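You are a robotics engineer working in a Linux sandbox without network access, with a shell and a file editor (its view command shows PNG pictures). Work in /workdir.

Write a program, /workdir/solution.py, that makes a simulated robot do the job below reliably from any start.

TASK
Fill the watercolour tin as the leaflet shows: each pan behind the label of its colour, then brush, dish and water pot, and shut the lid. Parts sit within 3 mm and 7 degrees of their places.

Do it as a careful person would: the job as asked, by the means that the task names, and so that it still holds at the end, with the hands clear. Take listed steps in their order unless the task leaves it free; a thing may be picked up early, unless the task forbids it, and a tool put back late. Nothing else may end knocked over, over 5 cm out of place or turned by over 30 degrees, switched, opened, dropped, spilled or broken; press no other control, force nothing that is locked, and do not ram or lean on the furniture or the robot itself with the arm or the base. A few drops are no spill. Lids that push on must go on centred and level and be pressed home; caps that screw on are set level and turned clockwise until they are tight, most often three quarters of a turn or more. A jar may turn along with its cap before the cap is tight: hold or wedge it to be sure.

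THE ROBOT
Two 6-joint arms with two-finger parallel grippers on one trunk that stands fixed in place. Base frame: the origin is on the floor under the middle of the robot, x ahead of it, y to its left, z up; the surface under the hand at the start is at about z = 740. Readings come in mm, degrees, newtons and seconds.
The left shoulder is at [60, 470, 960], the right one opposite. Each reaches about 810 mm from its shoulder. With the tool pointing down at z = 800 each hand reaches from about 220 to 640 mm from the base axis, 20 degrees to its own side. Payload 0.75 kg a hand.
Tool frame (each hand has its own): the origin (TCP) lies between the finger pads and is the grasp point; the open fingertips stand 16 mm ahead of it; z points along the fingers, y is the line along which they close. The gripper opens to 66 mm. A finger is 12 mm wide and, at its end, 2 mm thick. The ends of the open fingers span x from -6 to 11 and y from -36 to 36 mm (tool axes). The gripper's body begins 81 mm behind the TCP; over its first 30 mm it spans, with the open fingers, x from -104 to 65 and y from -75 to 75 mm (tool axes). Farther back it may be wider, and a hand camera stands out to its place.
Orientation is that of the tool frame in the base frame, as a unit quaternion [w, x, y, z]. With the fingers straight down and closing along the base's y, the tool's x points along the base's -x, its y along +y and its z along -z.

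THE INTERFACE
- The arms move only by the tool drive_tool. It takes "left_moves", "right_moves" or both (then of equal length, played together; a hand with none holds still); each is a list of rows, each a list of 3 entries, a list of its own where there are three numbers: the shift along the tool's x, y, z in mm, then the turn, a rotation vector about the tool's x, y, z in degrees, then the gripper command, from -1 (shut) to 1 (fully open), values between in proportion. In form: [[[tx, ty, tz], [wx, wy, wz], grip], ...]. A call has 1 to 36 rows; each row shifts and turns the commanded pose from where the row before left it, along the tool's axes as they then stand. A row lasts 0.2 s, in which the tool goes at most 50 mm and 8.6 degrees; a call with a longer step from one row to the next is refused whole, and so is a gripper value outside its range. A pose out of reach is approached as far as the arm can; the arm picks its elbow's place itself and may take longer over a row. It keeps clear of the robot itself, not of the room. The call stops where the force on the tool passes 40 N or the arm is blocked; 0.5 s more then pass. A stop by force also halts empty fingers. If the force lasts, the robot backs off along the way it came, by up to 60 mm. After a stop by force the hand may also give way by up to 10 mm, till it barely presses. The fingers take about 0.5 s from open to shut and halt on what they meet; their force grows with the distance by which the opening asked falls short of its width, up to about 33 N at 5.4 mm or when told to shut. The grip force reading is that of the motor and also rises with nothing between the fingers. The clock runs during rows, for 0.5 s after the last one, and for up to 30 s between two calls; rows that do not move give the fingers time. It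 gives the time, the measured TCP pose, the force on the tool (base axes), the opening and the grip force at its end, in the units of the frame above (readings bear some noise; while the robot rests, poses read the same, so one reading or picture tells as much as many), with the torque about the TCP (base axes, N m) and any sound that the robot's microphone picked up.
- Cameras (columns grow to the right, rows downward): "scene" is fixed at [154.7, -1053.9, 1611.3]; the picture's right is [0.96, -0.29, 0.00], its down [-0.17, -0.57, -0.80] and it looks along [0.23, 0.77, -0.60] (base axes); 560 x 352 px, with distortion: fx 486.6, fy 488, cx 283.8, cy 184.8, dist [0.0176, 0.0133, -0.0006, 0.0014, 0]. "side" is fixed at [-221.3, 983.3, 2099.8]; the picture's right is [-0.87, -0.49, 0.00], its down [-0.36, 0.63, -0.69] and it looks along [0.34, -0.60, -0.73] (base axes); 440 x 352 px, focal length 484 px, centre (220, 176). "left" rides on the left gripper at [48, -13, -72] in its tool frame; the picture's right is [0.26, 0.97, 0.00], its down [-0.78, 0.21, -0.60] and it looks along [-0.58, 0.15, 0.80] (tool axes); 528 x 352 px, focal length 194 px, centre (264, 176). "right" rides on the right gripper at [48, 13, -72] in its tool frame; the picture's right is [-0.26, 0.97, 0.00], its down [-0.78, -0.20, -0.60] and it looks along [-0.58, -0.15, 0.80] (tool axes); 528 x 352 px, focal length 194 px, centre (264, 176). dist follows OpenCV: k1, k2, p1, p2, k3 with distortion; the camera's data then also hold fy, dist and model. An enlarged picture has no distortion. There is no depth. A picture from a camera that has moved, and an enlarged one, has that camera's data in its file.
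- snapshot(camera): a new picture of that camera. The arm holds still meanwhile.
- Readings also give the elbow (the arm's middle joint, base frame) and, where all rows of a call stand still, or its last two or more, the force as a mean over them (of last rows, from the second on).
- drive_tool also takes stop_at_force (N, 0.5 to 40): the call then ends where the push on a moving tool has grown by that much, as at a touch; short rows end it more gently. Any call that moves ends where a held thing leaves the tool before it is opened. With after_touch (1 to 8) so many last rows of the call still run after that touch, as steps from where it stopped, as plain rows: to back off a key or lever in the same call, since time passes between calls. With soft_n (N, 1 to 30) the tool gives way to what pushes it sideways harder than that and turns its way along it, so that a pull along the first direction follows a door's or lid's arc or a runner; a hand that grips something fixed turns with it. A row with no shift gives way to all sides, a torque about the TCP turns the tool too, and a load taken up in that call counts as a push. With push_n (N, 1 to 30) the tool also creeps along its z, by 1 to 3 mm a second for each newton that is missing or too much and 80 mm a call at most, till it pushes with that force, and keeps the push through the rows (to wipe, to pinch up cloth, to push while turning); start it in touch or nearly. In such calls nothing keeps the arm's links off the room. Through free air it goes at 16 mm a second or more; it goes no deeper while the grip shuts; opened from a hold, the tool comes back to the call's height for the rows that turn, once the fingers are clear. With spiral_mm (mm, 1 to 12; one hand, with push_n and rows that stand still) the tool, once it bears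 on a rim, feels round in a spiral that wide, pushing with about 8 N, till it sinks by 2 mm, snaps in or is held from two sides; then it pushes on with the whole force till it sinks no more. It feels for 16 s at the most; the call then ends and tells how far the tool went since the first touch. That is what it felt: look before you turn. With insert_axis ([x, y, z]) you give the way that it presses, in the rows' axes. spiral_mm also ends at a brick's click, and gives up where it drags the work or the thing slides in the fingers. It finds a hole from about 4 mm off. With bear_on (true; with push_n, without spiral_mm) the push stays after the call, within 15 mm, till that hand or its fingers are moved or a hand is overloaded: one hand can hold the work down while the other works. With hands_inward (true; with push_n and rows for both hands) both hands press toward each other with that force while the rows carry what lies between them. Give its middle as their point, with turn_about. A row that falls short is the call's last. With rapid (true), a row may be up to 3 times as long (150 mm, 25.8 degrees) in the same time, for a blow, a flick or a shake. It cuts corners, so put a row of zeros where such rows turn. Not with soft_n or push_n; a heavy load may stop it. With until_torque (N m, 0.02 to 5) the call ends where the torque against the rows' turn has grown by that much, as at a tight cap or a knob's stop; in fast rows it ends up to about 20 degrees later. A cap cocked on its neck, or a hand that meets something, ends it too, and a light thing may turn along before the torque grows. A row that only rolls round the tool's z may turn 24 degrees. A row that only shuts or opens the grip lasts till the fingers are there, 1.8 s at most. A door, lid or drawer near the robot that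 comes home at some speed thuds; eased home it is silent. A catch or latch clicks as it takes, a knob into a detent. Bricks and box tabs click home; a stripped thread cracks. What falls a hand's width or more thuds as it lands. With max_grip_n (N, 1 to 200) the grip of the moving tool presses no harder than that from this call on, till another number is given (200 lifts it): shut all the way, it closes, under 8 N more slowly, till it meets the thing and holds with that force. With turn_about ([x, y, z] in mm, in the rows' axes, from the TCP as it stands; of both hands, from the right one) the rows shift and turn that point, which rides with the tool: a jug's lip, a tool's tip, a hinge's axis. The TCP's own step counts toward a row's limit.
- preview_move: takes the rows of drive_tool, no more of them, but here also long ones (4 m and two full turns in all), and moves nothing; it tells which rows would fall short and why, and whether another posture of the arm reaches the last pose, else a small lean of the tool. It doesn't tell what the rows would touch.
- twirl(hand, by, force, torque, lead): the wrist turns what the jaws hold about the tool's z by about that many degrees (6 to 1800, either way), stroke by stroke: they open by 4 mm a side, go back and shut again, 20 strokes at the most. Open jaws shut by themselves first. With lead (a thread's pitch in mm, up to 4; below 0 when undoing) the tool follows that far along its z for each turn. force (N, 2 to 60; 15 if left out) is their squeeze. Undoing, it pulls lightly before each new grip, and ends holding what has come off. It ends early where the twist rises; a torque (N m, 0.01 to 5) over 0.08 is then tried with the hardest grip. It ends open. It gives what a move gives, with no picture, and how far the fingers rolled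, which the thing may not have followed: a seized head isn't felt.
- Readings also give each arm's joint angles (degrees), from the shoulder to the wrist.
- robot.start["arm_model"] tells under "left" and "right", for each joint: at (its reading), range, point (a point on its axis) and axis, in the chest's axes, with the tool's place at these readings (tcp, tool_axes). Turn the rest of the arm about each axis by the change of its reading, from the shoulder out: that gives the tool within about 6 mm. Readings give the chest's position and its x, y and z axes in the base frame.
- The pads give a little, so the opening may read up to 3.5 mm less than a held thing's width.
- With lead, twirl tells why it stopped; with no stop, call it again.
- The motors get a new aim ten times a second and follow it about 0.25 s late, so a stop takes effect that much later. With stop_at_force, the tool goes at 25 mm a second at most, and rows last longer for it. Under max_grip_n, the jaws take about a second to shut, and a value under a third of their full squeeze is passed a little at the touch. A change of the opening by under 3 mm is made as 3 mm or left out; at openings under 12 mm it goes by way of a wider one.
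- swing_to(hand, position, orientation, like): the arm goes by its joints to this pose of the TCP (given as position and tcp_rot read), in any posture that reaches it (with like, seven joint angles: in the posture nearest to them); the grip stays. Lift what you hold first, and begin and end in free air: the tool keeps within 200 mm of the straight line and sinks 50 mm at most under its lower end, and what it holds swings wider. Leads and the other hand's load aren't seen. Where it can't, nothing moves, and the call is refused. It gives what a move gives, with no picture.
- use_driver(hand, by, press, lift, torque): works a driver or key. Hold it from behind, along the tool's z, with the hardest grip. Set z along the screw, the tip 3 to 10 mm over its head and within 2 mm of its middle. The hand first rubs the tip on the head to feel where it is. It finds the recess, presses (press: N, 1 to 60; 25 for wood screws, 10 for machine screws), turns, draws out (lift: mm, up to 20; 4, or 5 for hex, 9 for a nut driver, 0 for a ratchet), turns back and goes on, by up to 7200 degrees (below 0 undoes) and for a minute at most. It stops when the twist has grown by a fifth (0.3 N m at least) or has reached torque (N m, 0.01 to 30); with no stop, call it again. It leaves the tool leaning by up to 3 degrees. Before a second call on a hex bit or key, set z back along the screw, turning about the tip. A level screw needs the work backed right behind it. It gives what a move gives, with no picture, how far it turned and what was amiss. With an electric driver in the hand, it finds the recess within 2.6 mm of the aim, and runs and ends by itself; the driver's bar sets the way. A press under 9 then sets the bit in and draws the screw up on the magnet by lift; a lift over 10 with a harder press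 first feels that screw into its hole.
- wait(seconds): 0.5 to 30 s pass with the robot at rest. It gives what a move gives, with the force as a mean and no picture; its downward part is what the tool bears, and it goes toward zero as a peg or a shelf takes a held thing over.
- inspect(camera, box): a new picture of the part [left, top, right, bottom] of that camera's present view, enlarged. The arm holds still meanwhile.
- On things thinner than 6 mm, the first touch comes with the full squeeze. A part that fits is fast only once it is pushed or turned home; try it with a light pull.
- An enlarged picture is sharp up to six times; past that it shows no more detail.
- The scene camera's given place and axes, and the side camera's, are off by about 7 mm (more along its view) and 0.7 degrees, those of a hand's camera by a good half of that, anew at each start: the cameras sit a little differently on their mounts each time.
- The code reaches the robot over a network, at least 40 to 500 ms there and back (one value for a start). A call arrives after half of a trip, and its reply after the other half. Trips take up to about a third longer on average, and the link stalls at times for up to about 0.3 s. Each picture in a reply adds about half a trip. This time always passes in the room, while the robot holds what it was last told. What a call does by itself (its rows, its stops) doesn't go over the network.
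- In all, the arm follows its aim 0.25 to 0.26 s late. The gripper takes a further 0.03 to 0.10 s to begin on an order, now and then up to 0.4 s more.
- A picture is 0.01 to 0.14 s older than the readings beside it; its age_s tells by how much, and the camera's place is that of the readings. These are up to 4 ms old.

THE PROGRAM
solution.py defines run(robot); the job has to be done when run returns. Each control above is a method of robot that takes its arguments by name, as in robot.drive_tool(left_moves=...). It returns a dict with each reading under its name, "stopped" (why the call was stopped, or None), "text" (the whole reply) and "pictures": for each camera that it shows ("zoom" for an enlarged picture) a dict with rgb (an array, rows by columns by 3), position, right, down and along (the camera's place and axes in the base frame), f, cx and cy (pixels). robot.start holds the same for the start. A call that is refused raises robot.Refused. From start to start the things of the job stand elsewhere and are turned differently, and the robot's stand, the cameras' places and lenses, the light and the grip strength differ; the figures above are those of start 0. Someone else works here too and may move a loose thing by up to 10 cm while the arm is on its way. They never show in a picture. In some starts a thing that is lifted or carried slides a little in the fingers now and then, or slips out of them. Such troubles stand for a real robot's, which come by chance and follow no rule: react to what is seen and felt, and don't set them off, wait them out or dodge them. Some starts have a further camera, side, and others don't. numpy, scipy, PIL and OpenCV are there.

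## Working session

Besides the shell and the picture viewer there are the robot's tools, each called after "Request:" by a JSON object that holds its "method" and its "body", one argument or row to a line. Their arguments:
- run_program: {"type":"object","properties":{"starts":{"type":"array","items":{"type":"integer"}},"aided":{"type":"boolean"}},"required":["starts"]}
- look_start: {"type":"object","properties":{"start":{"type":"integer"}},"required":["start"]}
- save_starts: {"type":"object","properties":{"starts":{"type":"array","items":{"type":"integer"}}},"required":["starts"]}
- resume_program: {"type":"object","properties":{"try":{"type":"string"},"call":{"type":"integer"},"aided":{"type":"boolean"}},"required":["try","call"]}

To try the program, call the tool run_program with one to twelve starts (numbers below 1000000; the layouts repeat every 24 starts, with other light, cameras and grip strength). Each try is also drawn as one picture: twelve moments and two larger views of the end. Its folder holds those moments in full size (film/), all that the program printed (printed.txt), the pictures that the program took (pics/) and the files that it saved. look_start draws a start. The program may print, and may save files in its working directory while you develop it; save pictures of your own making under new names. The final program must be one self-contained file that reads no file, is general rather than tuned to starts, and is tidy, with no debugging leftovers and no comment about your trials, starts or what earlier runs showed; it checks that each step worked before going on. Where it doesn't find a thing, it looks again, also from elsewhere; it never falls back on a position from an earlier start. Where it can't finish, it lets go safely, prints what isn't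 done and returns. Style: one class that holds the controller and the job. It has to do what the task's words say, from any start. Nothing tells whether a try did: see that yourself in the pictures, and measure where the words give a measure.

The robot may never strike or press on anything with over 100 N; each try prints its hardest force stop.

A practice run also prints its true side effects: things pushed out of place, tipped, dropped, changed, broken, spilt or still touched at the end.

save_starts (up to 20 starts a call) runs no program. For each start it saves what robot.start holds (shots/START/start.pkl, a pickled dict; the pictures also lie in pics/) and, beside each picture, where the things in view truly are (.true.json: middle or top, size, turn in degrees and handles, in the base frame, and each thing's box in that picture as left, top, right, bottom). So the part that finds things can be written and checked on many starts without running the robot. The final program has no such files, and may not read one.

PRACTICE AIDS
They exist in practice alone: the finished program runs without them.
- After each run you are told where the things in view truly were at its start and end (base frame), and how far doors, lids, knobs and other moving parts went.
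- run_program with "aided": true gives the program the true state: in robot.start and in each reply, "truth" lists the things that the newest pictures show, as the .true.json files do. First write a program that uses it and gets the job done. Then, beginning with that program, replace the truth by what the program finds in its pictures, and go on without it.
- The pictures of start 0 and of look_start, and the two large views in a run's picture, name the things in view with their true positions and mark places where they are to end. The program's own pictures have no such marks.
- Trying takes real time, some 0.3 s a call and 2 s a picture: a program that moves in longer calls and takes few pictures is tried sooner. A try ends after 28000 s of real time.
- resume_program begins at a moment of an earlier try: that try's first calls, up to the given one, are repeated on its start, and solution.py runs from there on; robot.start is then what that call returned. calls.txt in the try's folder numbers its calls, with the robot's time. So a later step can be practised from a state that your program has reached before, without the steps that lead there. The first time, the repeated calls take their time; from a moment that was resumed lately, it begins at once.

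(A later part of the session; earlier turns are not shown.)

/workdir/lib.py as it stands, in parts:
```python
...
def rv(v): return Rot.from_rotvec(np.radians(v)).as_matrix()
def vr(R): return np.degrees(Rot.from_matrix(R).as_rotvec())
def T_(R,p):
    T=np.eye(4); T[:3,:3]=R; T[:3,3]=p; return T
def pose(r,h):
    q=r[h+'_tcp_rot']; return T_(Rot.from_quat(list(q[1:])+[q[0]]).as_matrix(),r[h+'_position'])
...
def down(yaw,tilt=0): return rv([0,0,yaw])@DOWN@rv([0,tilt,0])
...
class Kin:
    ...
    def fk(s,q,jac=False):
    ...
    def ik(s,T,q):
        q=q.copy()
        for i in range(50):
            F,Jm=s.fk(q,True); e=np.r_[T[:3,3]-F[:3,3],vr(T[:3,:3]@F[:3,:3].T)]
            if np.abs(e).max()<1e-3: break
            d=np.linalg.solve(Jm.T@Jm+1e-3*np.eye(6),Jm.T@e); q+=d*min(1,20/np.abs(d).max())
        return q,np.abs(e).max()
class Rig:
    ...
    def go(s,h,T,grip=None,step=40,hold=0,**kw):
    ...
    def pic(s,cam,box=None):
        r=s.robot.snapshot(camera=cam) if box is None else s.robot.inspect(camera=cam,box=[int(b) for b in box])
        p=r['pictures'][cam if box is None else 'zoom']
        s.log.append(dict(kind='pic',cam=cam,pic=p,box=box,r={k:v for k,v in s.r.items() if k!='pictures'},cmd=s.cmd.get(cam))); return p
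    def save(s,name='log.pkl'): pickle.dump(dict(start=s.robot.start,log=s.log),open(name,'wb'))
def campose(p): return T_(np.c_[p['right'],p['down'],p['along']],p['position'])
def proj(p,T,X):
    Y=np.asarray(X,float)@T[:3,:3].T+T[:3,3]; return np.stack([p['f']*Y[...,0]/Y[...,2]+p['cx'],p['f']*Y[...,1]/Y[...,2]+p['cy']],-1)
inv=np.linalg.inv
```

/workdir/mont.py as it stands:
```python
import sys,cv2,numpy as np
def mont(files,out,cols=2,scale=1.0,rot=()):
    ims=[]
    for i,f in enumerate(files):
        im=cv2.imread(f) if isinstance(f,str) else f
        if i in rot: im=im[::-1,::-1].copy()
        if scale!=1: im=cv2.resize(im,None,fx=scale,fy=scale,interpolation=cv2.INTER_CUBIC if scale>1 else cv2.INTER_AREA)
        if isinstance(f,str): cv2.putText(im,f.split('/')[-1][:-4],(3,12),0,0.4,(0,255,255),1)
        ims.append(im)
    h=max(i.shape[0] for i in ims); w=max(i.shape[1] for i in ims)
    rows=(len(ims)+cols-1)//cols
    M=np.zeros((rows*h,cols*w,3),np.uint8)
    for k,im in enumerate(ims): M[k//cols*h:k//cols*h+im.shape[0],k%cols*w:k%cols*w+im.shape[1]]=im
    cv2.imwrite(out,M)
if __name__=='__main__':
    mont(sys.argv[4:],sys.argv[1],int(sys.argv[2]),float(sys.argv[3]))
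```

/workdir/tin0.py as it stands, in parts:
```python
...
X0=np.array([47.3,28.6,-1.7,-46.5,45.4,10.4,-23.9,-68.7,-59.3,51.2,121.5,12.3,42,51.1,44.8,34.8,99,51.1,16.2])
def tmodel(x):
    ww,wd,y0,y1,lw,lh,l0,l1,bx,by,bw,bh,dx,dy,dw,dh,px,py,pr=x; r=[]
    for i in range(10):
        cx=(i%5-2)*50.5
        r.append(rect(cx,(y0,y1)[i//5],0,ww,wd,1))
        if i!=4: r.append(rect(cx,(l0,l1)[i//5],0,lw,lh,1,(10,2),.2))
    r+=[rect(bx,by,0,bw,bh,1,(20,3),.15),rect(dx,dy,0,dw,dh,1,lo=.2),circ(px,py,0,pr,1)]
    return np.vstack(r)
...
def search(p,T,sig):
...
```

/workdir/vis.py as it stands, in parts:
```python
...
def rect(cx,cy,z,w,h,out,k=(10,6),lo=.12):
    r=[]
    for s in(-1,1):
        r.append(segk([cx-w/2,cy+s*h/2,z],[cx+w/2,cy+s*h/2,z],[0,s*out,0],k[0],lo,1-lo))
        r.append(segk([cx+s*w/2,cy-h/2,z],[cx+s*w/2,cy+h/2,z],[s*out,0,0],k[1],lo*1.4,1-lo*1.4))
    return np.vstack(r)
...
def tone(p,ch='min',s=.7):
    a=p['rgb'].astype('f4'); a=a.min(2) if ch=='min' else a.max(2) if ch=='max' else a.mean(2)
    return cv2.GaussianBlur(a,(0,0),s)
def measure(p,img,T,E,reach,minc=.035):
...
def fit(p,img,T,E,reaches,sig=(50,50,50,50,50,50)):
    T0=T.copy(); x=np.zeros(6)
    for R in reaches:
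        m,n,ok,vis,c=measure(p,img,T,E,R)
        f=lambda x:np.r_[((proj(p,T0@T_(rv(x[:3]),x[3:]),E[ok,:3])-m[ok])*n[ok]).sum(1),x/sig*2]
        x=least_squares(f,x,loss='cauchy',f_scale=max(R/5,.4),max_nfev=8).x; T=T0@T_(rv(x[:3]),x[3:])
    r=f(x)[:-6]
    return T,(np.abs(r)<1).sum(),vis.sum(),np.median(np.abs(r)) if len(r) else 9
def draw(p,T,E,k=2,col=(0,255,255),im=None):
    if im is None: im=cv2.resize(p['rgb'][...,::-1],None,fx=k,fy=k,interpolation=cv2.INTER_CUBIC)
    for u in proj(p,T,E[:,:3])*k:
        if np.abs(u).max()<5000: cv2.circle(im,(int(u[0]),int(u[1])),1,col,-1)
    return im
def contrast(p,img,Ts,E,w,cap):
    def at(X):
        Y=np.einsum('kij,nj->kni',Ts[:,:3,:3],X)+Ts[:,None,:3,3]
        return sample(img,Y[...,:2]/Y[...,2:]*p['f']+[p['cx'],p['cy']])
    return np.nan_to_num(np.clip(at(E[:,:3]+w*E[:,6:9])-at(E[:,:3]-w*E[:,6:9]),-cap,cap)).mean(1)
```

```bash
cd /workdir; sed -i 's/^X0=.*/X0=np.array([47.8,29.0,-1.78,-46.44,45.3,10.78,-24.15,-68.84,-59.6,51.4,121.6,12.8,41.8,51.4,44.85,35.0,98.4,51.4,16.36])/' tin0.py; cat > an1.py <<'E'
from tin0 import *
L=pickle.load(open('runs/006_start0/log.pkl','rb')); K=Kin(L['start'],'left')
Tt=T_(rv([0,0,-72]),[475,2,752]); st=L['start']; M=inv(pose(st,'left'))@campose(st['pictures']['left'])
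M=inv(T_(np.eye(3),[.3-3.9,3.54,-2.6+1.5]))@M
T=None
for e in L['log']:
    if e['kind']!='pic': continue
    p=e['pic']; T=search(p,inv(campose(p))@Tt,np.array([3,3,3,12,12,8]))[0]
    T,k,v,r=fit(p,tone(p),T,tmodel(X0),[8,5,3,2])
    true=Tt@inv(T)@inv(M); rd=pose(e['r'],'left'); rd2=campose(p)@inv(inv(pose(st,'left'))@campose(st['pictures']['left'])); q=np.array(e['r']['left_joint angles'])[J]
    qt,_=K.ik(true,q); qr,_=K.ik(rd,q)
    print(e['r']['clock'],k,rd[:3,3],rd2[:3,3]-rd[:3,3],true[:3,3]-rd2[:3,3],vr(true[:3,:3]@rd2[:3,:3].T),qt-qr,qr-q)
E
python3 an1.py
```

```text
8.0 513 [445.8  22.  827. ] [-0.53 -0.22 -0.23] [2.86 6.77 1.94] [ 0.14  2.09 -4.07] [-1.49  0.68 -1.74  2.8   3.35 -6.13] [ 0.05  0.03 -0.18 -0.09  0.03  0.07]
10.0 512 [440.9  22.6 821.9] [-0.85 -0.47 -0.14] [2.92 6.62 1.9 ] [ 0.08  2.13 -4.05] [-1.45  0.72 -1.81  2.77  3.44 -6.04] [ 0.01  0.06 -0.05 -0.03  0.02  0.01]
12.0 525 [436.6  22.8 818. ] [-0.59 -0.72  0.08] [2.84 6.7  2.08] [ 0.06  2.17 -4.04] [-1.42  0.73 -1.92  2.63  3.54 -6.02] [-0.05 -0.02  0.04 -0.02 -0.07  0.07]
13.9 527 [433.6  21.7 816.8] [-1.5   0.03 -0.98] [3.45 6.18 3.17] [-0.18  1.99 -4.09] [-1.45  0.67 -1.78  2.72  3.51 -6.05] [-0.05  0.1  -0.09 -0.01  0.02  0.04]
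15.9 526 [428.2  21.7 811.9] [-0.48 -0.31 -0.06] [2.8  6.47 2.47] [ 0.01  2.2  -4.03] [-1.45  0.75 -1.96  2.58  3.66 -6.  ] [-0.07 -0.05  0.01 -0.02 -0.13 -0.01]
17.9 528 [423.   23.1 806.7] [-0.65 -0.21  0.11] [2.84 6.26 2.52] [-0.06  2.15 -4.04] [-1.39  0.64 -1.77  2.43  3.48 -5.79] [-0.06  0.09  0.03  0.1  -0.03 -0.16]
19.8 528 [417.7  22.7 802.7] [-0.96  0.01 -1.3 ] [2.79 6.32 2.89] [-0.14  2.3  -4.06] [-1.45  0.79 -1.82  2.59  3.61 -6.  ] [-0.05  0.07 -0.09 -0.    0.08  0.03]
21.8 525 [419.1  22.4 801.4] [-0.09 -0.76  0.03] [2.91 6.4  2.68] [-0.12  2.24 -4.03] [-1.48  0.66 -1.78  2.65  3.3  -6.11] [-0.01  0.   -0.06 -0.04  0.1   0.04]
23.8 531 [421.2  24.  800.7] [-0.27 -0.49  0.34] [2.8  6.26 2.72] [-0.06  2.27 -4.01] [-1.42  0.7  -1.97  2.48  3.63 -5.88] [ 0.01 -0.02  0.03  0.12 -0.14 -0.12]
25.7 536 [424.8  25.9 801.6] [-0.5  -0.49  0.05] [2.86 6.27 2.72] [-0.08  2.27 -4.01] [-1.41  0.66 -1.83  2.5   3.46 -5.88] [-0.06  0.04 -0.18  0.11  0.06 -0.11]
27.6 549 [428.8  27.1 802.2] [ 0.07 -0.37  0.52] [2.77 6.29 2.34] [-0.04  2.26 -3.98] [-1.48  0.76 -2.08  2.58  3.7  -5.93] [ 0.03  0.02  0.09  0.04 -0.19 -0.05]
29.5 540 [432.9  26.9 803.9] [ 0.08 -0.53  0.15] [2.71 6.28 2.37] [-0.    2.23 -3.97] [-1.45  0.7  -1.89  2.6   3.4  -5.94] [-0.05  0.06 -0.09 -0.02  0.12 -0.02]
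31.4 528 [436.3  27.3 804.9] [-0.1  -0.61  0.22] [2.66 6.45 2.34] [ 0.04  2.19 -3.96] [-1.46  0.7  -1.93  2.7   3.51 -6.04] [ 0.04  0.03 -0.08 -0.11  0.02  0.04]
33.5 525 [440.   28.4 807. ] [-0.07 -0.5   0.29] [2.68 6.31 1.97] [ 0.05  2.21 -3.98] [-1.4   0.71 -1.89  2.49  3.4  -5.93] [-0.1   0.08 -0.07  0.08  0.07 -0.07]
35.4 525 [443.7  29.5 808.5] [-0.07 -0.65  0.55] [2.66 6.42 1.88] [ 0.11  2.23 -3.97] [-1.42  0.78 -2.1   2.59  3.63 -5.94] [-0.   -0.04  0.08  0.04 -0.07 -0.05]
37.3 502 [448.1  29.  811.3] [ 0.48 -0.47  0.66] [2.55 6.61 1.53] [ 0.14  2.12 -3.95] [-1.51  0.64 -1.76  2.8   3.21 -6.17] [ 0.07  0.08 -0.13 -0.1   0.09  0.12]
39.2 498 [451.9  29.8 814.2] [ 0.08 -0.45  0.94] [2.75 6.62 1.48] [ 0.17  2.18 -3.94] [-1.47  0.68 -1.93  2.7   3.44 -6.09] [ 0.04  0.08 -0.2   0.    0.14 -0.03]
41.1 507 [455.7  30.6 817.2] [-0.09 -0.32  0.61] [2.66 6.49 1.25] [ 0.22  2.12 -3.94] [-1.42  0.7  -1.86  2.62  3.35 -6.01] [-0.07  0.09 -0.16  0.08  0.06 -0.01]
43.1 497 [459.9  31.1 819.8] [-0.02 -0.69  1.02] [2.63 6.83 1.09] [ 0.22  2.1  -3.93] [-1.46  0.7  -1.91  2.78  3.41 -6.06] [-0.05  0.09  0.02  0.01 -0.06 -0.08]
45.1 495 [461.1  30.2 821.8] [-0.22 -0.34  0.37] [2.47 6.85 1.19] [ 0.26  2.08 -3.94] [-1.44  0.66 -1.75  2.74  3.33 -6.13] [-0.01  0.13 -0.14 -0.01  0.12  0.08]
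47.0 499 [458.4  28.8 822.2] [-0.77 -0.27  0.18] [2.63 6.65 1.4 ] [ 0.29  2.08 -3.95] [-1.43  0.68 -1.79  2.81  3.44 -6.07] [-0.02  0.07 -0.14 -0.06  0.09  0.01]
49.0 494 [453.5  26.5 820.8] [-1.34 -0.93  0.24] [2.95 6.65 1.45] [ 0.22  2.09 -3.96] [-1.46  0.73 -1.87  3.12  3.49 -6.06] [-0.03 -0.   -0.03 -0.07  0.01 -0.07]
51.1 500 [450.4  25.5 820.1] [-0.5  -0.53  0.03] [2.77 6.74 1.74] [ 0.19  2.13 -3.99] [-1.47  0.69 -1.81  2.85  3.4  -6.15] [ 0.03  0.02 -0.07 -0.06  0.11  0.08]
53.1 505 [446.2  24.  819.4] [-0.58 -0.3  -0.18] [2.97 6.54 2.01] [ 0.16  2.1  -3.99] [-1.46  0.73 -1.89  2.75  3.49 -6.09] [ 0.01  0.06 -0.05 -0.04  0.03  0.06]
54.9 516 [441.9  24.  817.3] [ 0.07 -0.54 -0.05] [2.57 6.78 1.93] [ 0.15  2.12 -3.99] [-1.43  0.72 -1.86  2.55  3.42 -5.94] [-0.05 -0.04 -0.    0.16  0.04 -0.11]
72.2 524 [440.1  24.9 813.5] [-0.25 -0.46  0.59] [2.72 6.58 1.85] [ 0.09  2.12 -3.99] [-1.43  0.66 -1.85  2.59  3.45 -6.02] [-0.05  0.11 -0.1   0.1   0.02 -0.  ]
77.4 526 [439.5  24.1 813.4] [-0.26 -0.32  0.2 ] [2.58 6.53 1.96] [ 0.13  2.21 -4.  ] [-1.48  0.73 -1.93  2.78  3.59 -6.05] [ 0.04  0.01 -0.08 -0.12  0.01 -0.04]
84.9 521 [441.1  23.6 816.2] [-0.69 -0.62  0.  ] [2.8  6.69 2.04] [ 0.15  2.18 -3.97] [-1.42  0.66 -1.76  2.69  3.37 -6.02] [-0.03  0.1  -0.22  0.01  0.14  0.03]
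92.4 524 [440.   27.  808.5] [-0.57 -0.48  0.27] [2.81 6.34 2.08] [ 0.13  2.22 -3.95] [-1.44  0.71 -1.92  2.74  3.53 -6.05] [-0.05  0.06 -0.15 -0.06  0.02  0.03]
```

```bash
cd /workdir; cat > solution.py <<'E'
import sys; sys.path.insert(0,'/workdir')
from lib import *
def run(robot):
    R=Rig(robot)
    h='left'; K=R.kin[h]
    R.go('right',T_(down(0),[300,-300,1000]))
    T=T_(down(-80,-15),[440,60,900])
    r=robot.swing_to(hand=h,position=T[:3,3].tolist(),orientation=np.roll(Rot.from_matrix(T[:3,:3]).as_quat(),1).tolist()); print(r['text']); R.r=r; R.cmd[h]=T
    q0,e=K.ik(T,R.q(h)); print(q0,e)
    s=np.array([1,1,1,1,1,1.])
    seq=[0]*8+list(np.arange(0,2.51,.1))+[2.5]*8+list(np.arange(2.4,-1.51,-.1))+[-1.5]*8+[1.5]*10+[-1]*10
    for a in seq:
        R.go(h,K.fk(q0+a*s),hold=0)
    R.save()
E
cat > an2.py <<'E'
from lib import *
import sys,cv2
L=pickle.load(open(sys.argv[1]+'/log.pkl','rb')); K=Kin(L['start'],'left')
t=[];C=[];Q=[]
for e in L['log'][1:]:
    q=np.array(e['r']['left_joint angles'])[J]; t.append(e['r']['clock']); C.append(K.ik(e['cmd'],q)[0]); Q.append((K.ik(pose(e['r'],'left'),q)[0]+q)/2)
t,C,Q=map(np.array,(t,C,Q))
im=np.full((6*200,1400,3),255,'u1')
for j in range(6):
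    for v in (-1,0,1,2): cv2.line(im,(0,int(j*200+125-v*45)),(1400,int(j*200+125-v*45)),(220,220,220))
    for A,col in((C,(255,0,0)),(Q,(0,0,255))):
        p=np.c_[(t-t[0])/(t[-1]-t[0])*1390,j*200+125-(A[:,j]-C[0,j])*45].astype('i4'); cv2.polylines(im,[p],False,col)
        for u in p: cv2.circle(im,tuple(map(int,u)),2,col,-1)
cv2.imwrite('pics/m.png',im); print(t[-1]-t[0],len(t))
E
```

```text
(no output)
```

Request:
{"method": "run_program", "body": {
  "starts": [0]
}}

```text
start 0: the program ran to its end; ended at 140 s after 112 calls; force stops 0; side effects: none; picture: runs/007_start0/film.png
truly, at the start (base frame, mm): watercolour tin middle [475.0, 2.0, 747.0], turned -72.0 degrees; teal refill pan middle [318.0, 314.0, 756.0], turned -94.0 degrees; red refill pan middle [312.0, 230.0, 756.0], turned -94.0 degrees; white refill pan middle [380.0, 310.0, 756.0], turned -94.0 degrees; yellow refill pan middle [374.0, 226.0, 756.0], turned -94.0 degrees; brown refill pan middle [441.0, 306.0, 756.0], turned -94.0 degrees; pink refill pan middle [436.0, 222.0, 756.0], turned -94.0 degrees; blue refill pan middle [521.0, 307.0, 756.0], turned -160.0 degrees; orange refill pan middle [498.0, 218.0, 756.0], turned -94.0 degrees; green refill pan middle [334.0, -222.0, 756.0], turned -96.0 degrees; purple refill pan middle [320.0, -294.0, 756.0], turned -7.0 degrees; travel brush middle [515.0, -279.0, 760.0], turned -5.0 degrees; small blue dish middle [421.0, -232.0, 756.0], turned -96.0 degrees; little water pot middle [413.0, -299.0, 758.0], turned 73.0 degrees; pan board middle [408.0, 266.0, 744.0], turned -94.0 degrees; watercolour tin lid middle [614.0, 47.0, 802.0], turned to 135.0 degrees (shut 0.0, open 135.0)
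truly, at the end (base frame, mm): watercolour tin middle [475.0, 2.0, 747.0], turned -72.0 degrees; teal refill pan middle [318.0, 314.0, 756.0], turned -94.0 degrees; red refill pan middle [312.0, 230.0, 756.0], turned -94.0 degrees; white refill pan middle [380.0, 310.0, 756.0], turned -94.0 degrees; yellow refill pan middle [374.0, 226.0, 756.0], turned -94.0 degrees; brown refill pan middle [441.0, 306.0, 756.0], turned -94.0 degrees; pink refill pan middle [436.0, 222.0, 756.0], turned -94.0 degrees; blue refill pan middle [521.0, 307.0, 756.0], turned -160.0 degrees; orange refill pan middle [498.0, 218.0, 756.0], turned -94.0 degrees; green refill pan middle [334.0, -222.0, 756.0], turned -96.0 degrees; purple refill pan middle [320.0, -294.0, 756.0], turned -7.0 degrees; travel brush middle [515.0, -279.0, 760.0], turned -5.0 degrees; small blue dish middle [421.0, -232.0, 756.0], turned -96.0 degrees; little water pot middle [413.0, -299.0, 758.0], turned 73.0 degrees; watercolour tin lid middle [614.0, 47.0, 802.0], turned to 135.0 degrees (shut 0.0, open 135.0); pan board middle [408.0, 266.0, 744.0], turned -94.0 degrees
truly, parts that move: watercolour tin lid turns from 0 (shut) to 135 (open) degrees: 135 at the start, 135 to 135 on the way, 135 at the end
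clock: 4.2
left_position: [437.4, 65.0, 891.8]
left_tcp_rot: [0.088, 0.634, 0.764, -0.08]
left_contact_force: [-8.2, 8.1, -0.8]
left_ft_torque: [0.14, 0.05, -0.05]
left_opening: 65.9
left_grasp_force: 0.0
left_joint angles: [44.0, 36.5, 0.0, 68.8, 9.3, 64.1, -38.7]
left_elbow: [222.9, 312.9, 1166.2]
right_position: [300.3, -300.4, 997.5]
right_tcp_rot: [-0.008, 0.0, 1.0, -0.002]
right_contact_force: [5.4, 4.7, 1.7]
right_ft_torque: [-0.18, 0.17, -0.01]
right_opening: 65.9
right_grasp_force: 0.1
right_joint angles: [35.0, -10.3, 0.0, 113.5, 0.4, 77.7, 34.8]
right_elbow: [64.1, -467.0, 1266.0]
chest position: [-0.2, -0.0, 960.1]
chest axes: [[1.0, 0.0, 0.0], [0.0, 1.0, 0.0], [0.0, 0.0, 1.0]]
[ 44.05  36.34  67.84   9.71  63.95 -39.36] 4.5978544731504234e-05
```

```bash
cd /workdir; python3 an2.py runs/007_start0
```

```text
134.5 110
```

View /workdir/pics/m.png

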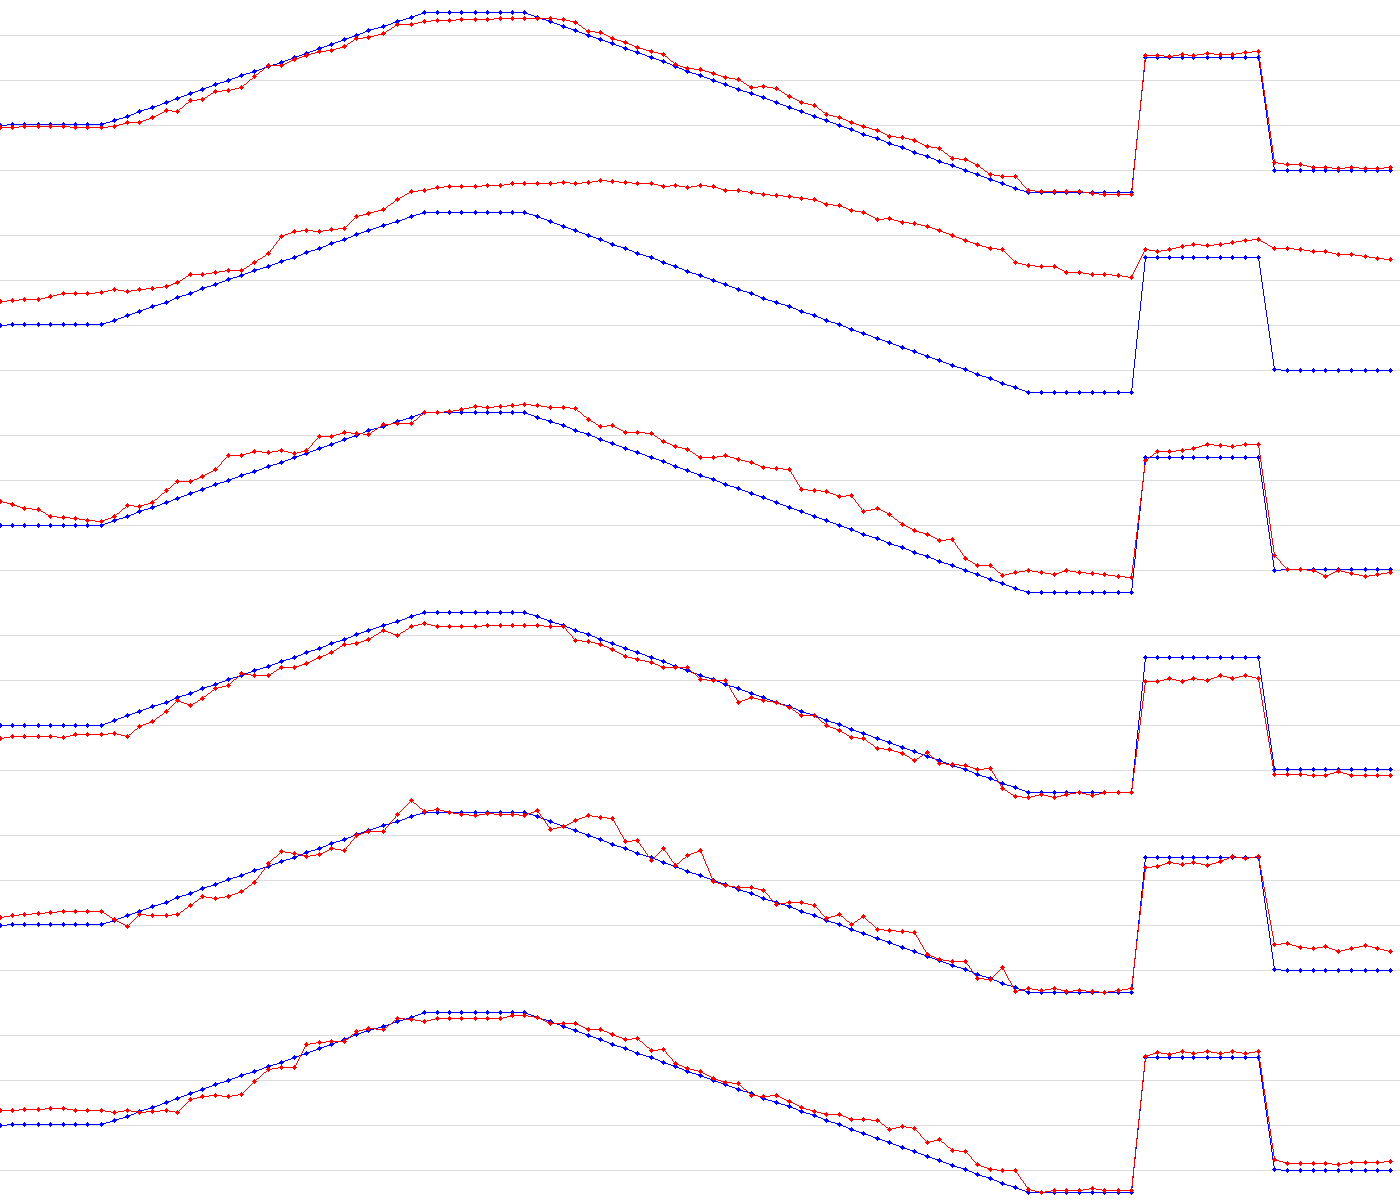

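```bash
cd /workdir; cat >> an2.py <<'E'
E=(Q-C)[np.r_[10:33,46:82]]; Jm=K.fk(C[0],True)[1]
d=np.diff(E,axis=0); d=np.delete(d,22,0); print('joint inc std',d.std(0)); print(np.corrcoef(d.T))
x=d@Jm.T; print('cart inc std',x.std(0)); print(np.corrcoef(x.T))
X=(Q-C)[46:82]@Jm.T; X-=np.polyval(np.polyfit(np.arange(36),X,2)[:,None,:],np.arange(36)[:,None]); print('std',X.std(0),[[round(np.corrcoef(X[:-k,j],X[k:,j])[0,1],2) for k in(1,2,3)] for j in range(6)])
E
python3 an2.py runs/007_start0
cat > solution.py <<'E'
import sys; sys.path.insert(0,'/workdir')
from lib import *
def run(robot):
    R=Rig(robot)
    def tr(n): return [t for t in R.r['truth'] if t['name']==n][0]
    M={h:inv(pose(robot.start,h))@campose(robot.start['pictures'][h]) for h in R.cmd}
    P0=dict(f=194,cx=264,cy=176)
    def zoom(h,X,size):
        C=pose(R.r,h)@M[h]; u=proj(P0,inv(C),X); d=(inv(C)@np.r_[X,1])[2]; s=max(size*194/d/2,30)
        u=np.clip(u,[1.5*s,s],[528-1.5*s,352-s])
        return R.pic(h,[u[0]-1.5*s,u[1]-s,u[0]+1.5*s,u[1]+s])
    def view(h,X,yaw,tilt,back,size,side=0):
        Rm=down(yaw,tilt); T=T_(Rm,np.array(X)-Rm@[side,0,back]); q,e=R.kin[h].ik(T,R.q(h))
        if e>1: print('unreach',X); return
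        R.go(h,T,hold=2); R.r=robot.wait(seconds=2); A=pose(R.r,h); p=zoom(h,X,size); R.r=robot.wait(seconds=.5); B=pose(R.r,h)
        for P in(A,B): m=inv(P)@campose(p); print(m[:3,3],vr(M[h][:3,:3].T@m[:3,:3]))
    print(M['right'][:3,3])
    R.go('right',T_(down(0),[350,-250,950]))
    for n in ['green refill pan','small blue dish','little water pot']:
        t=tr(n); X=np.array(t['centre'])
        view('right',X,t['yaw']+90 if 'pot' not in n else 0,-40,70,70,-12)
        view('right',X,t['yaw']+180 if 'pot' not in n else 60,-40,70,70,-12)
    R.save()
E
```

```text
134.5 110
joint inc std [0.08 0.08 0.12 0.13 0.2  0.13]
[[ 1.    0.11 -0.21 -0.44  0.07  0.66]
 [ 0.11  1.   -0.27 -0.18  0.35  0.08]
 [-0.21 -0.27  1.    0.19 -0.38 -0.24]
 [-0.44 -0.18  0.19  1.   -0.2  -0.51]
 [ 0.07  0.35 -0.38 -0.2   1.    0.26]
 [ 0.66  0.08 -0.24 -0.51  0.26  1.  ]]
cart inc std [0.68 0.71 0.94 0.18 0.17 0.09]
[[ 1.   -0.08  0.41 -0.57 -0.71  0.13]
 [-0.08  1.   -0.49  0.64  0.55 -0.03]
 [ 0.41 -0.49  1.   -0.63 -0.57  0.13]
 [-0.57  0.64 -0.63  1.    0.62 -0.19]
 [-0.71  0.55 -0.57  0.62  1.    0.01]
 [ 0.13 -0.03  0.13 -0.19  0.01  1.  ]]
std [0.54 0.69 0.57 0.16 0.13 0.09] [[np.float64(0.24), np.float64(0.25), np.float64(-0.08)], [np.float64(0.27), np.float64(0.17), np.float64(0.11)], [np.float64(0.17), np.float64(0.04), np.float64(0.06)], [np.float64(0.32), np.float64(0.18), np.float64(0.1)], [np.float64(0.02), np.float64(0.21), np.float64(-0.0)], [np.float64(0.71), np.float64(0.61), np.float64(0.41)]]
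```

Request:
{"method": "run_program", "body": {
  "starts": [0],
  "aided": true
}}

```text
start 0: the program ran to its end; ended at 53 s after 25 calls; force stops 0; side effects: none; picture: runs/008_start0/film.png
truly, at the start (base frame, mm): watercolour tin middle [475.0, 2.0, 747.0], turned -72.0 degrees; teal refill pan middle [318.0, 314.0, 756.0], turned -94.0 degrees; red refill pan middle [312.0, 230.0, 756.0], turned -94.0 degrees; white refill pan middle [380.0, 310.0, 756.0], turned -94.0 degrees; yellow refill pan middle [374.0, 226.0, 756.0], turned -94.0 degrees; brown refill pan middle [441.0, 306.0, 756.0], turned -94.0 degrees; pink refill pan middle [436.0, 222.0, 756.0], turned -94.0 degrees; blue refill pan middle [521.0, 307.0, 756.0], turned -160.0 degrees; orange refill pan middle [498.0, 218.0, 756.0], turned -94.0 degrees; green refill pan middle [334.0, -222.0, 756.0], turned -96.0 degrees; purple refill pan middle [320.0, -294.0, 756.0], turned -7.0 degrees; travel brush middle [515.0, -279.0, 760.0], turned -5.0 degrees; small blue dish middle [421.0, -232.0, 756.0], turned -96.0 degrees; little water pot middle [413.0, -299.0, 758.0], turned 73.0 degrees; pan board middle [408.0, 266.0, 744.0], turned -94.0 degrees; watercolour tin lid middle [614.0, 47.0, 802.0], turned to 135.0 degrees (shut 0.0, open 135.0)
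truly, at the end (base frame, mm): watercolour tin middle [475.0, 2.0, 747.0], turned -72.0 degrees; teal refill pan middle [318.0, 314.0, 756.0], turned -94.0 degrees; red refill pan middle [312.0, 230.0, 756.0], turned -94.0 degrees; white refill pan middle [380.0, 310.0, 756.0], turned -94.0 degrees; yellow refill pan middle [374.0, 226.0, 756.0], turned -94.0 degrees; brown refill pan middle [441.0, 306.0, 756.0], turned -94.0 degrees; pink refill pan middle [436.0, 222.0, 756.0], turned -94.0 degrees; blue refill pan middle [521.0, 307.0, 756.0], turned -160.0 degrees; orange refill pan middle [498.0, 218.0, 756.0], turned -94.0 degrees; green refill pan middle [334.0, -222.0, 756.0], turned -96.0 degrees; purple refill pan middle [320.0, -294.0, 756.0], turned -7.0 degrees; travel brush middle [515.0, -279.0, 760.0], turned -5.0 degrees; small blue dish middle [421.0, -232.0, 756.0], turned -96.0 degrees; little water pot middle [473.0, -335.0, 758.0], turned 77.0 degrees; brush board middle [422.0, -274.0, 749.0], turned -96.0 degrees; pan board middle [408.0, 266.0, 744.0], turned -94.0 degrees
truly, parts that move: watercolour tin lid turns from 0 (shut) to 135 (open) degrees: 135 at the start, 135 to 135 on the way, 135 at the end
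[ 49.14  11.96 -72.48]
[ 48.86  11.6  -72.71] [ 0.07  0.03 -0.  ]
[ 48.62  12.02 -72.76] [ 0.07  0.03 -0.  ]
[ 49.55  12.62 -73.08] [ 0.08  0.08 -0.  ]
[ 49.23  12.43 -72.68] [ 0.08  0.08 -0.  ]
[ 48.14  11.64 -72.3 ] [ 0.02  0.02 -0.02]
[ 48.35  11.49 -72.49] [ 0.02  0.02 -0.02]
[ 49.34  12.14 -72.93] [0.07 0.05 0.02]
[ 49.09  12.3  -72.73] [0.07 0.05 0.02]
[ 47.86  11.74 -72.14] [0.03 0.06 0.01]
[ 47.54  11.51 -72.  ] [0.03 0.06 0.01]
[ 49.09  12.02 -73.08] [0.12 0.06 0.01]
[ 48.98  12.09 -72.58] [0.12 0.06 0.01]
```

```bash
cd /workdir; python3 -c "
from mont import *
import glob
f=sorted(glob.glob('runs/008_start0/pics/*zoom.png')); print(len(f))
mont(f,'pics/m.png',3,1.0,rot=range(6))
"
```

```text
6
```

View /workdir/pics/m.png

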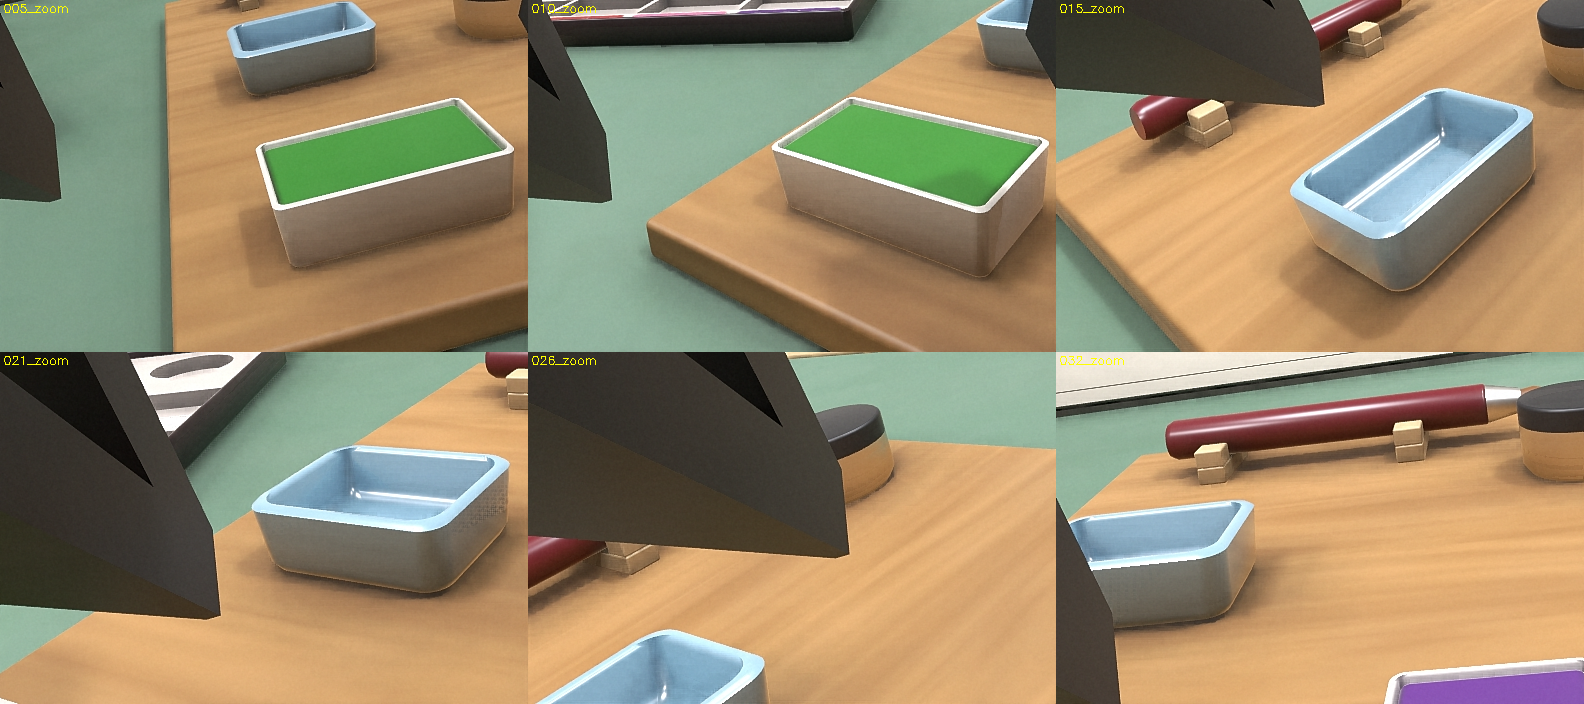

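```bash
cd /workdir; cat > pan0.py <<'E'
from vis import *
from mont import *
def ring(x): w,h,t=x; return np.vstack([rect(0,0,0,w,h,-1,(20,12),.1),rect(0,0,0,w-2*t,h-2*t,1,(20,12),.1)])
def search(p,img,T,E,sig,ws=(2,1,.5),cap=.4,n=3000):
    rng=np.random.default_rng(0); xs=rng.normal(size=(n,6))*sig
    def mk(xs):
        D=np.tile(np.eye(4),(len(xs),1,1)); D[:,:3,:3]=rv(xs[:,:3]); D[:,:3,3]=xs[:,3:]; return T@D
    for k in range(9):
        s=contrast(p,img,mk(xs),E,ws[k//3],cap); el=xs[np.argsort(-s)[:25]]
        xs=np.vstack([el,el[rng.integers(0,25,500)]+rng.normal(size=(500,6))*np.minimum(sig,[3,3,3,6,6,6])*.5*.75**k])
    return mk(el[:1])[0],s.max()
if __name__=='__main__':
  ims=[]
  for name,x0,z in(('green refill pan',[47,28,1.3],7),('small blue dish',[44,34,2.6],8)):
    data=[]
    for run in('005_start0','008_start0'):
      for i,e in enumerate(pickle.load(open(f'runs/{run}/log.pkl','rb'))['log']):
        if e['kind']!='pic' or e['box'] is None: continue
        p=e['pic']; t=[t for t in e['r']['truth'] if t['name']==name]
        if not t: continue
        Tt=T_(rv([0,0,t[0]['yaw']]),np.array(t[0]['centre'])+[0,0,z]); T=inv(campose(p))@Tt
        u=proj(p,T,[0,0,0])
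        if np.linalg.norm(T[:3,3])>170 or abs(u[0]-264)>120 or abs(u[1]-176)>100: continue
        img=tone(p,'min'); T,sc=search(p,np.log(img+10),T,ring(x0)[::3],np.array([3,3,3,8,8,5]),(x0[2]*.8,)*3,n=20000)
        T,k,v,r=fit(p,img,T,ring(x0),[5,3,2]); print(run,i,sc,k,v,r,vr((campose(p)@T@inv(Tt))[:3,:3]))
        if k>70: data.append([p,T,img])
    x=np.array(x0,float)
    for it in range(2):
        ms=[measure(p,im,T,ring(x),2) for p,T,im in data]; n=len(data)
        def f(z):
            E=ring(z[:3]); r=[]
            for k,((p,T,_),m) in enumerate(zip(data,ms)):
                y=z[3+6*k:][:6]; r.append(((proj(p,T@T_(rv(y[:3]),y[3:]),E[m[2],:3])-m[0][m[2]])*m[1][m[2]]).sum(1))
            return np.concatenate(r+[[(z[0]-x0[0])*100]])
        s=least_squares(f,np.r_[x,np.zeros(6*n)],loss='cauchy',f_scale=.4); x=s.x[:3]
        for k,d in enumerate(data): y=s.x[3+6*k:][:6]; d[1]=d[1]@T_(rv(y[:3]),y[3:])
        print(x,np.median(np.abs(s.fun)))
    for p,T,_ in data[-2:]:
        im=draw(p,T,ring(x),3); draw(p,T,rect(0,0,-z-7,x[0],x[1],1,(12,8),0),3,(255,0,0),im); c=(proj(p,T,[0,0,-7])*3).astype(int); im=np.pad(im,((400,400),(500,500),(0,0)))
        ims.append(im[c[1]+80:c[1]+720,c[0]+80:c[0]+920][::-1,::-1])
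  mont(ims,'pics/m.png',2)
E
python3 pan0.py
```

```text
005_start0 17 0.39999998 101 128 0.2310625405395308 [ 2.57  1.94 -2.75]
005_start0 20 0.3995772 119 128 0.2086890343410981 [ 1.69  2.32 -3.  ]
008_start0 2 0.2253442 67 128 0.15800361703159949 [-1.15  3.21 -6.29]
008_start0 4 0.30252555 106 128 0.1545142110239153 [ 0.93  1.96 -2.94]
[47.   27.97  1.21] 0.21211837072161155
[47.   27.98  1.21] 0.22428560005422016
005_start0 23 0.38561058 79 128 0.2550095753916882 [ 1.99  3.8  -2.82]
005_start0 26 0.37423137 85 128 0.3654626564391243 [ 1.23  0.8  -2.86]
008_start0 6 0.3794741 110 128 0.39906338696544885 [ 0.93  2.2  -2.78]
[44.   34.45  2.37] 0.16564331379593783
[44.   34.48  2.3 ] 0.2043873971367226
```

View /workdir/pics/m.png

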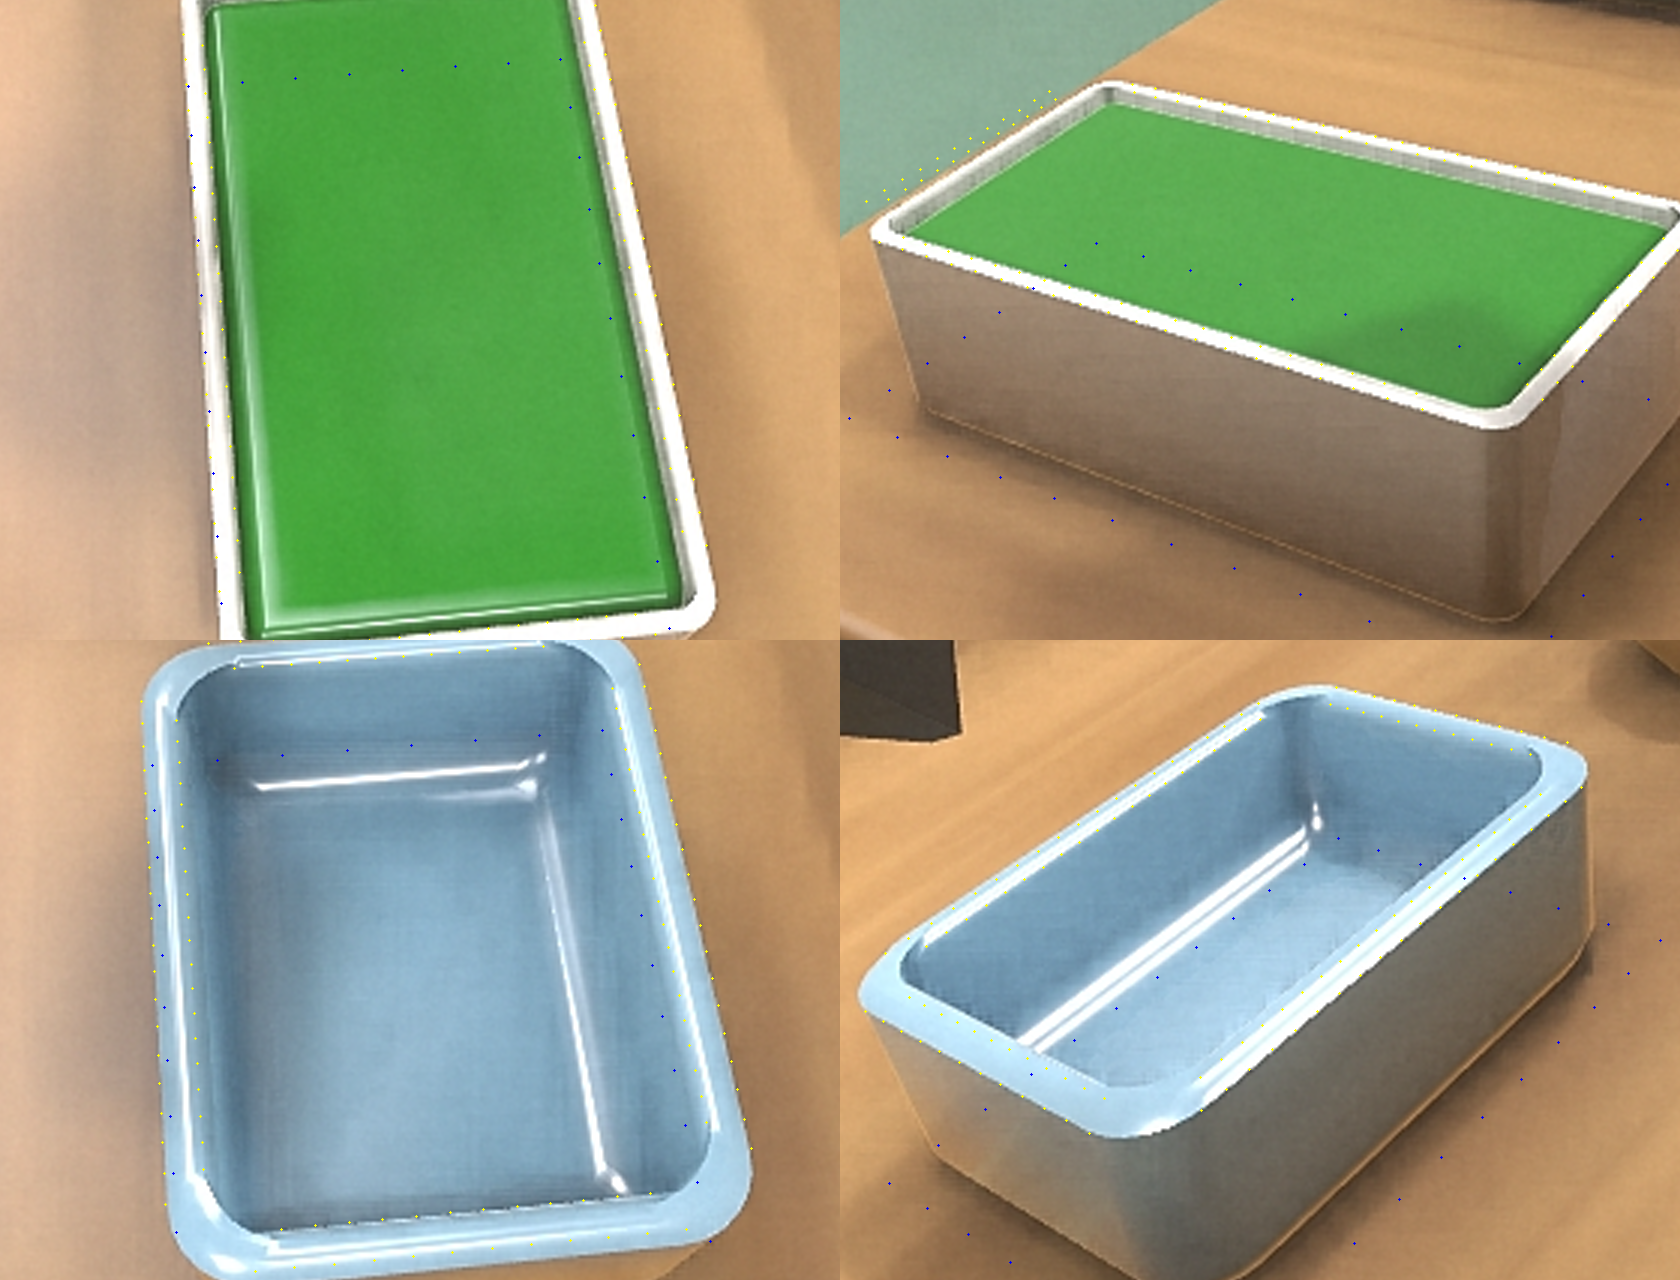

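```bash
cd /workdir; cat > pan1.py <<'E'
from vis import *
from mont import *
P=[e for e in pickle.load(open('runs/008_start0/log.pkl','rb'))['log'] if e['kind']=='pic']
ims=[cv2.resize(P[i]['pic']['rgb'][::-1,::-1,::-1][80:300,210:528],None,fx=5,fy=5,interpolation=cv2.INTER_CUBIC) for i in(1,2)]
cv2.imwrite('pics/m.png',ims[0]); cv2.imwrite('pics/m2.png',ims[1])
E
python3 pan1.py
```

```text
(no output)
```

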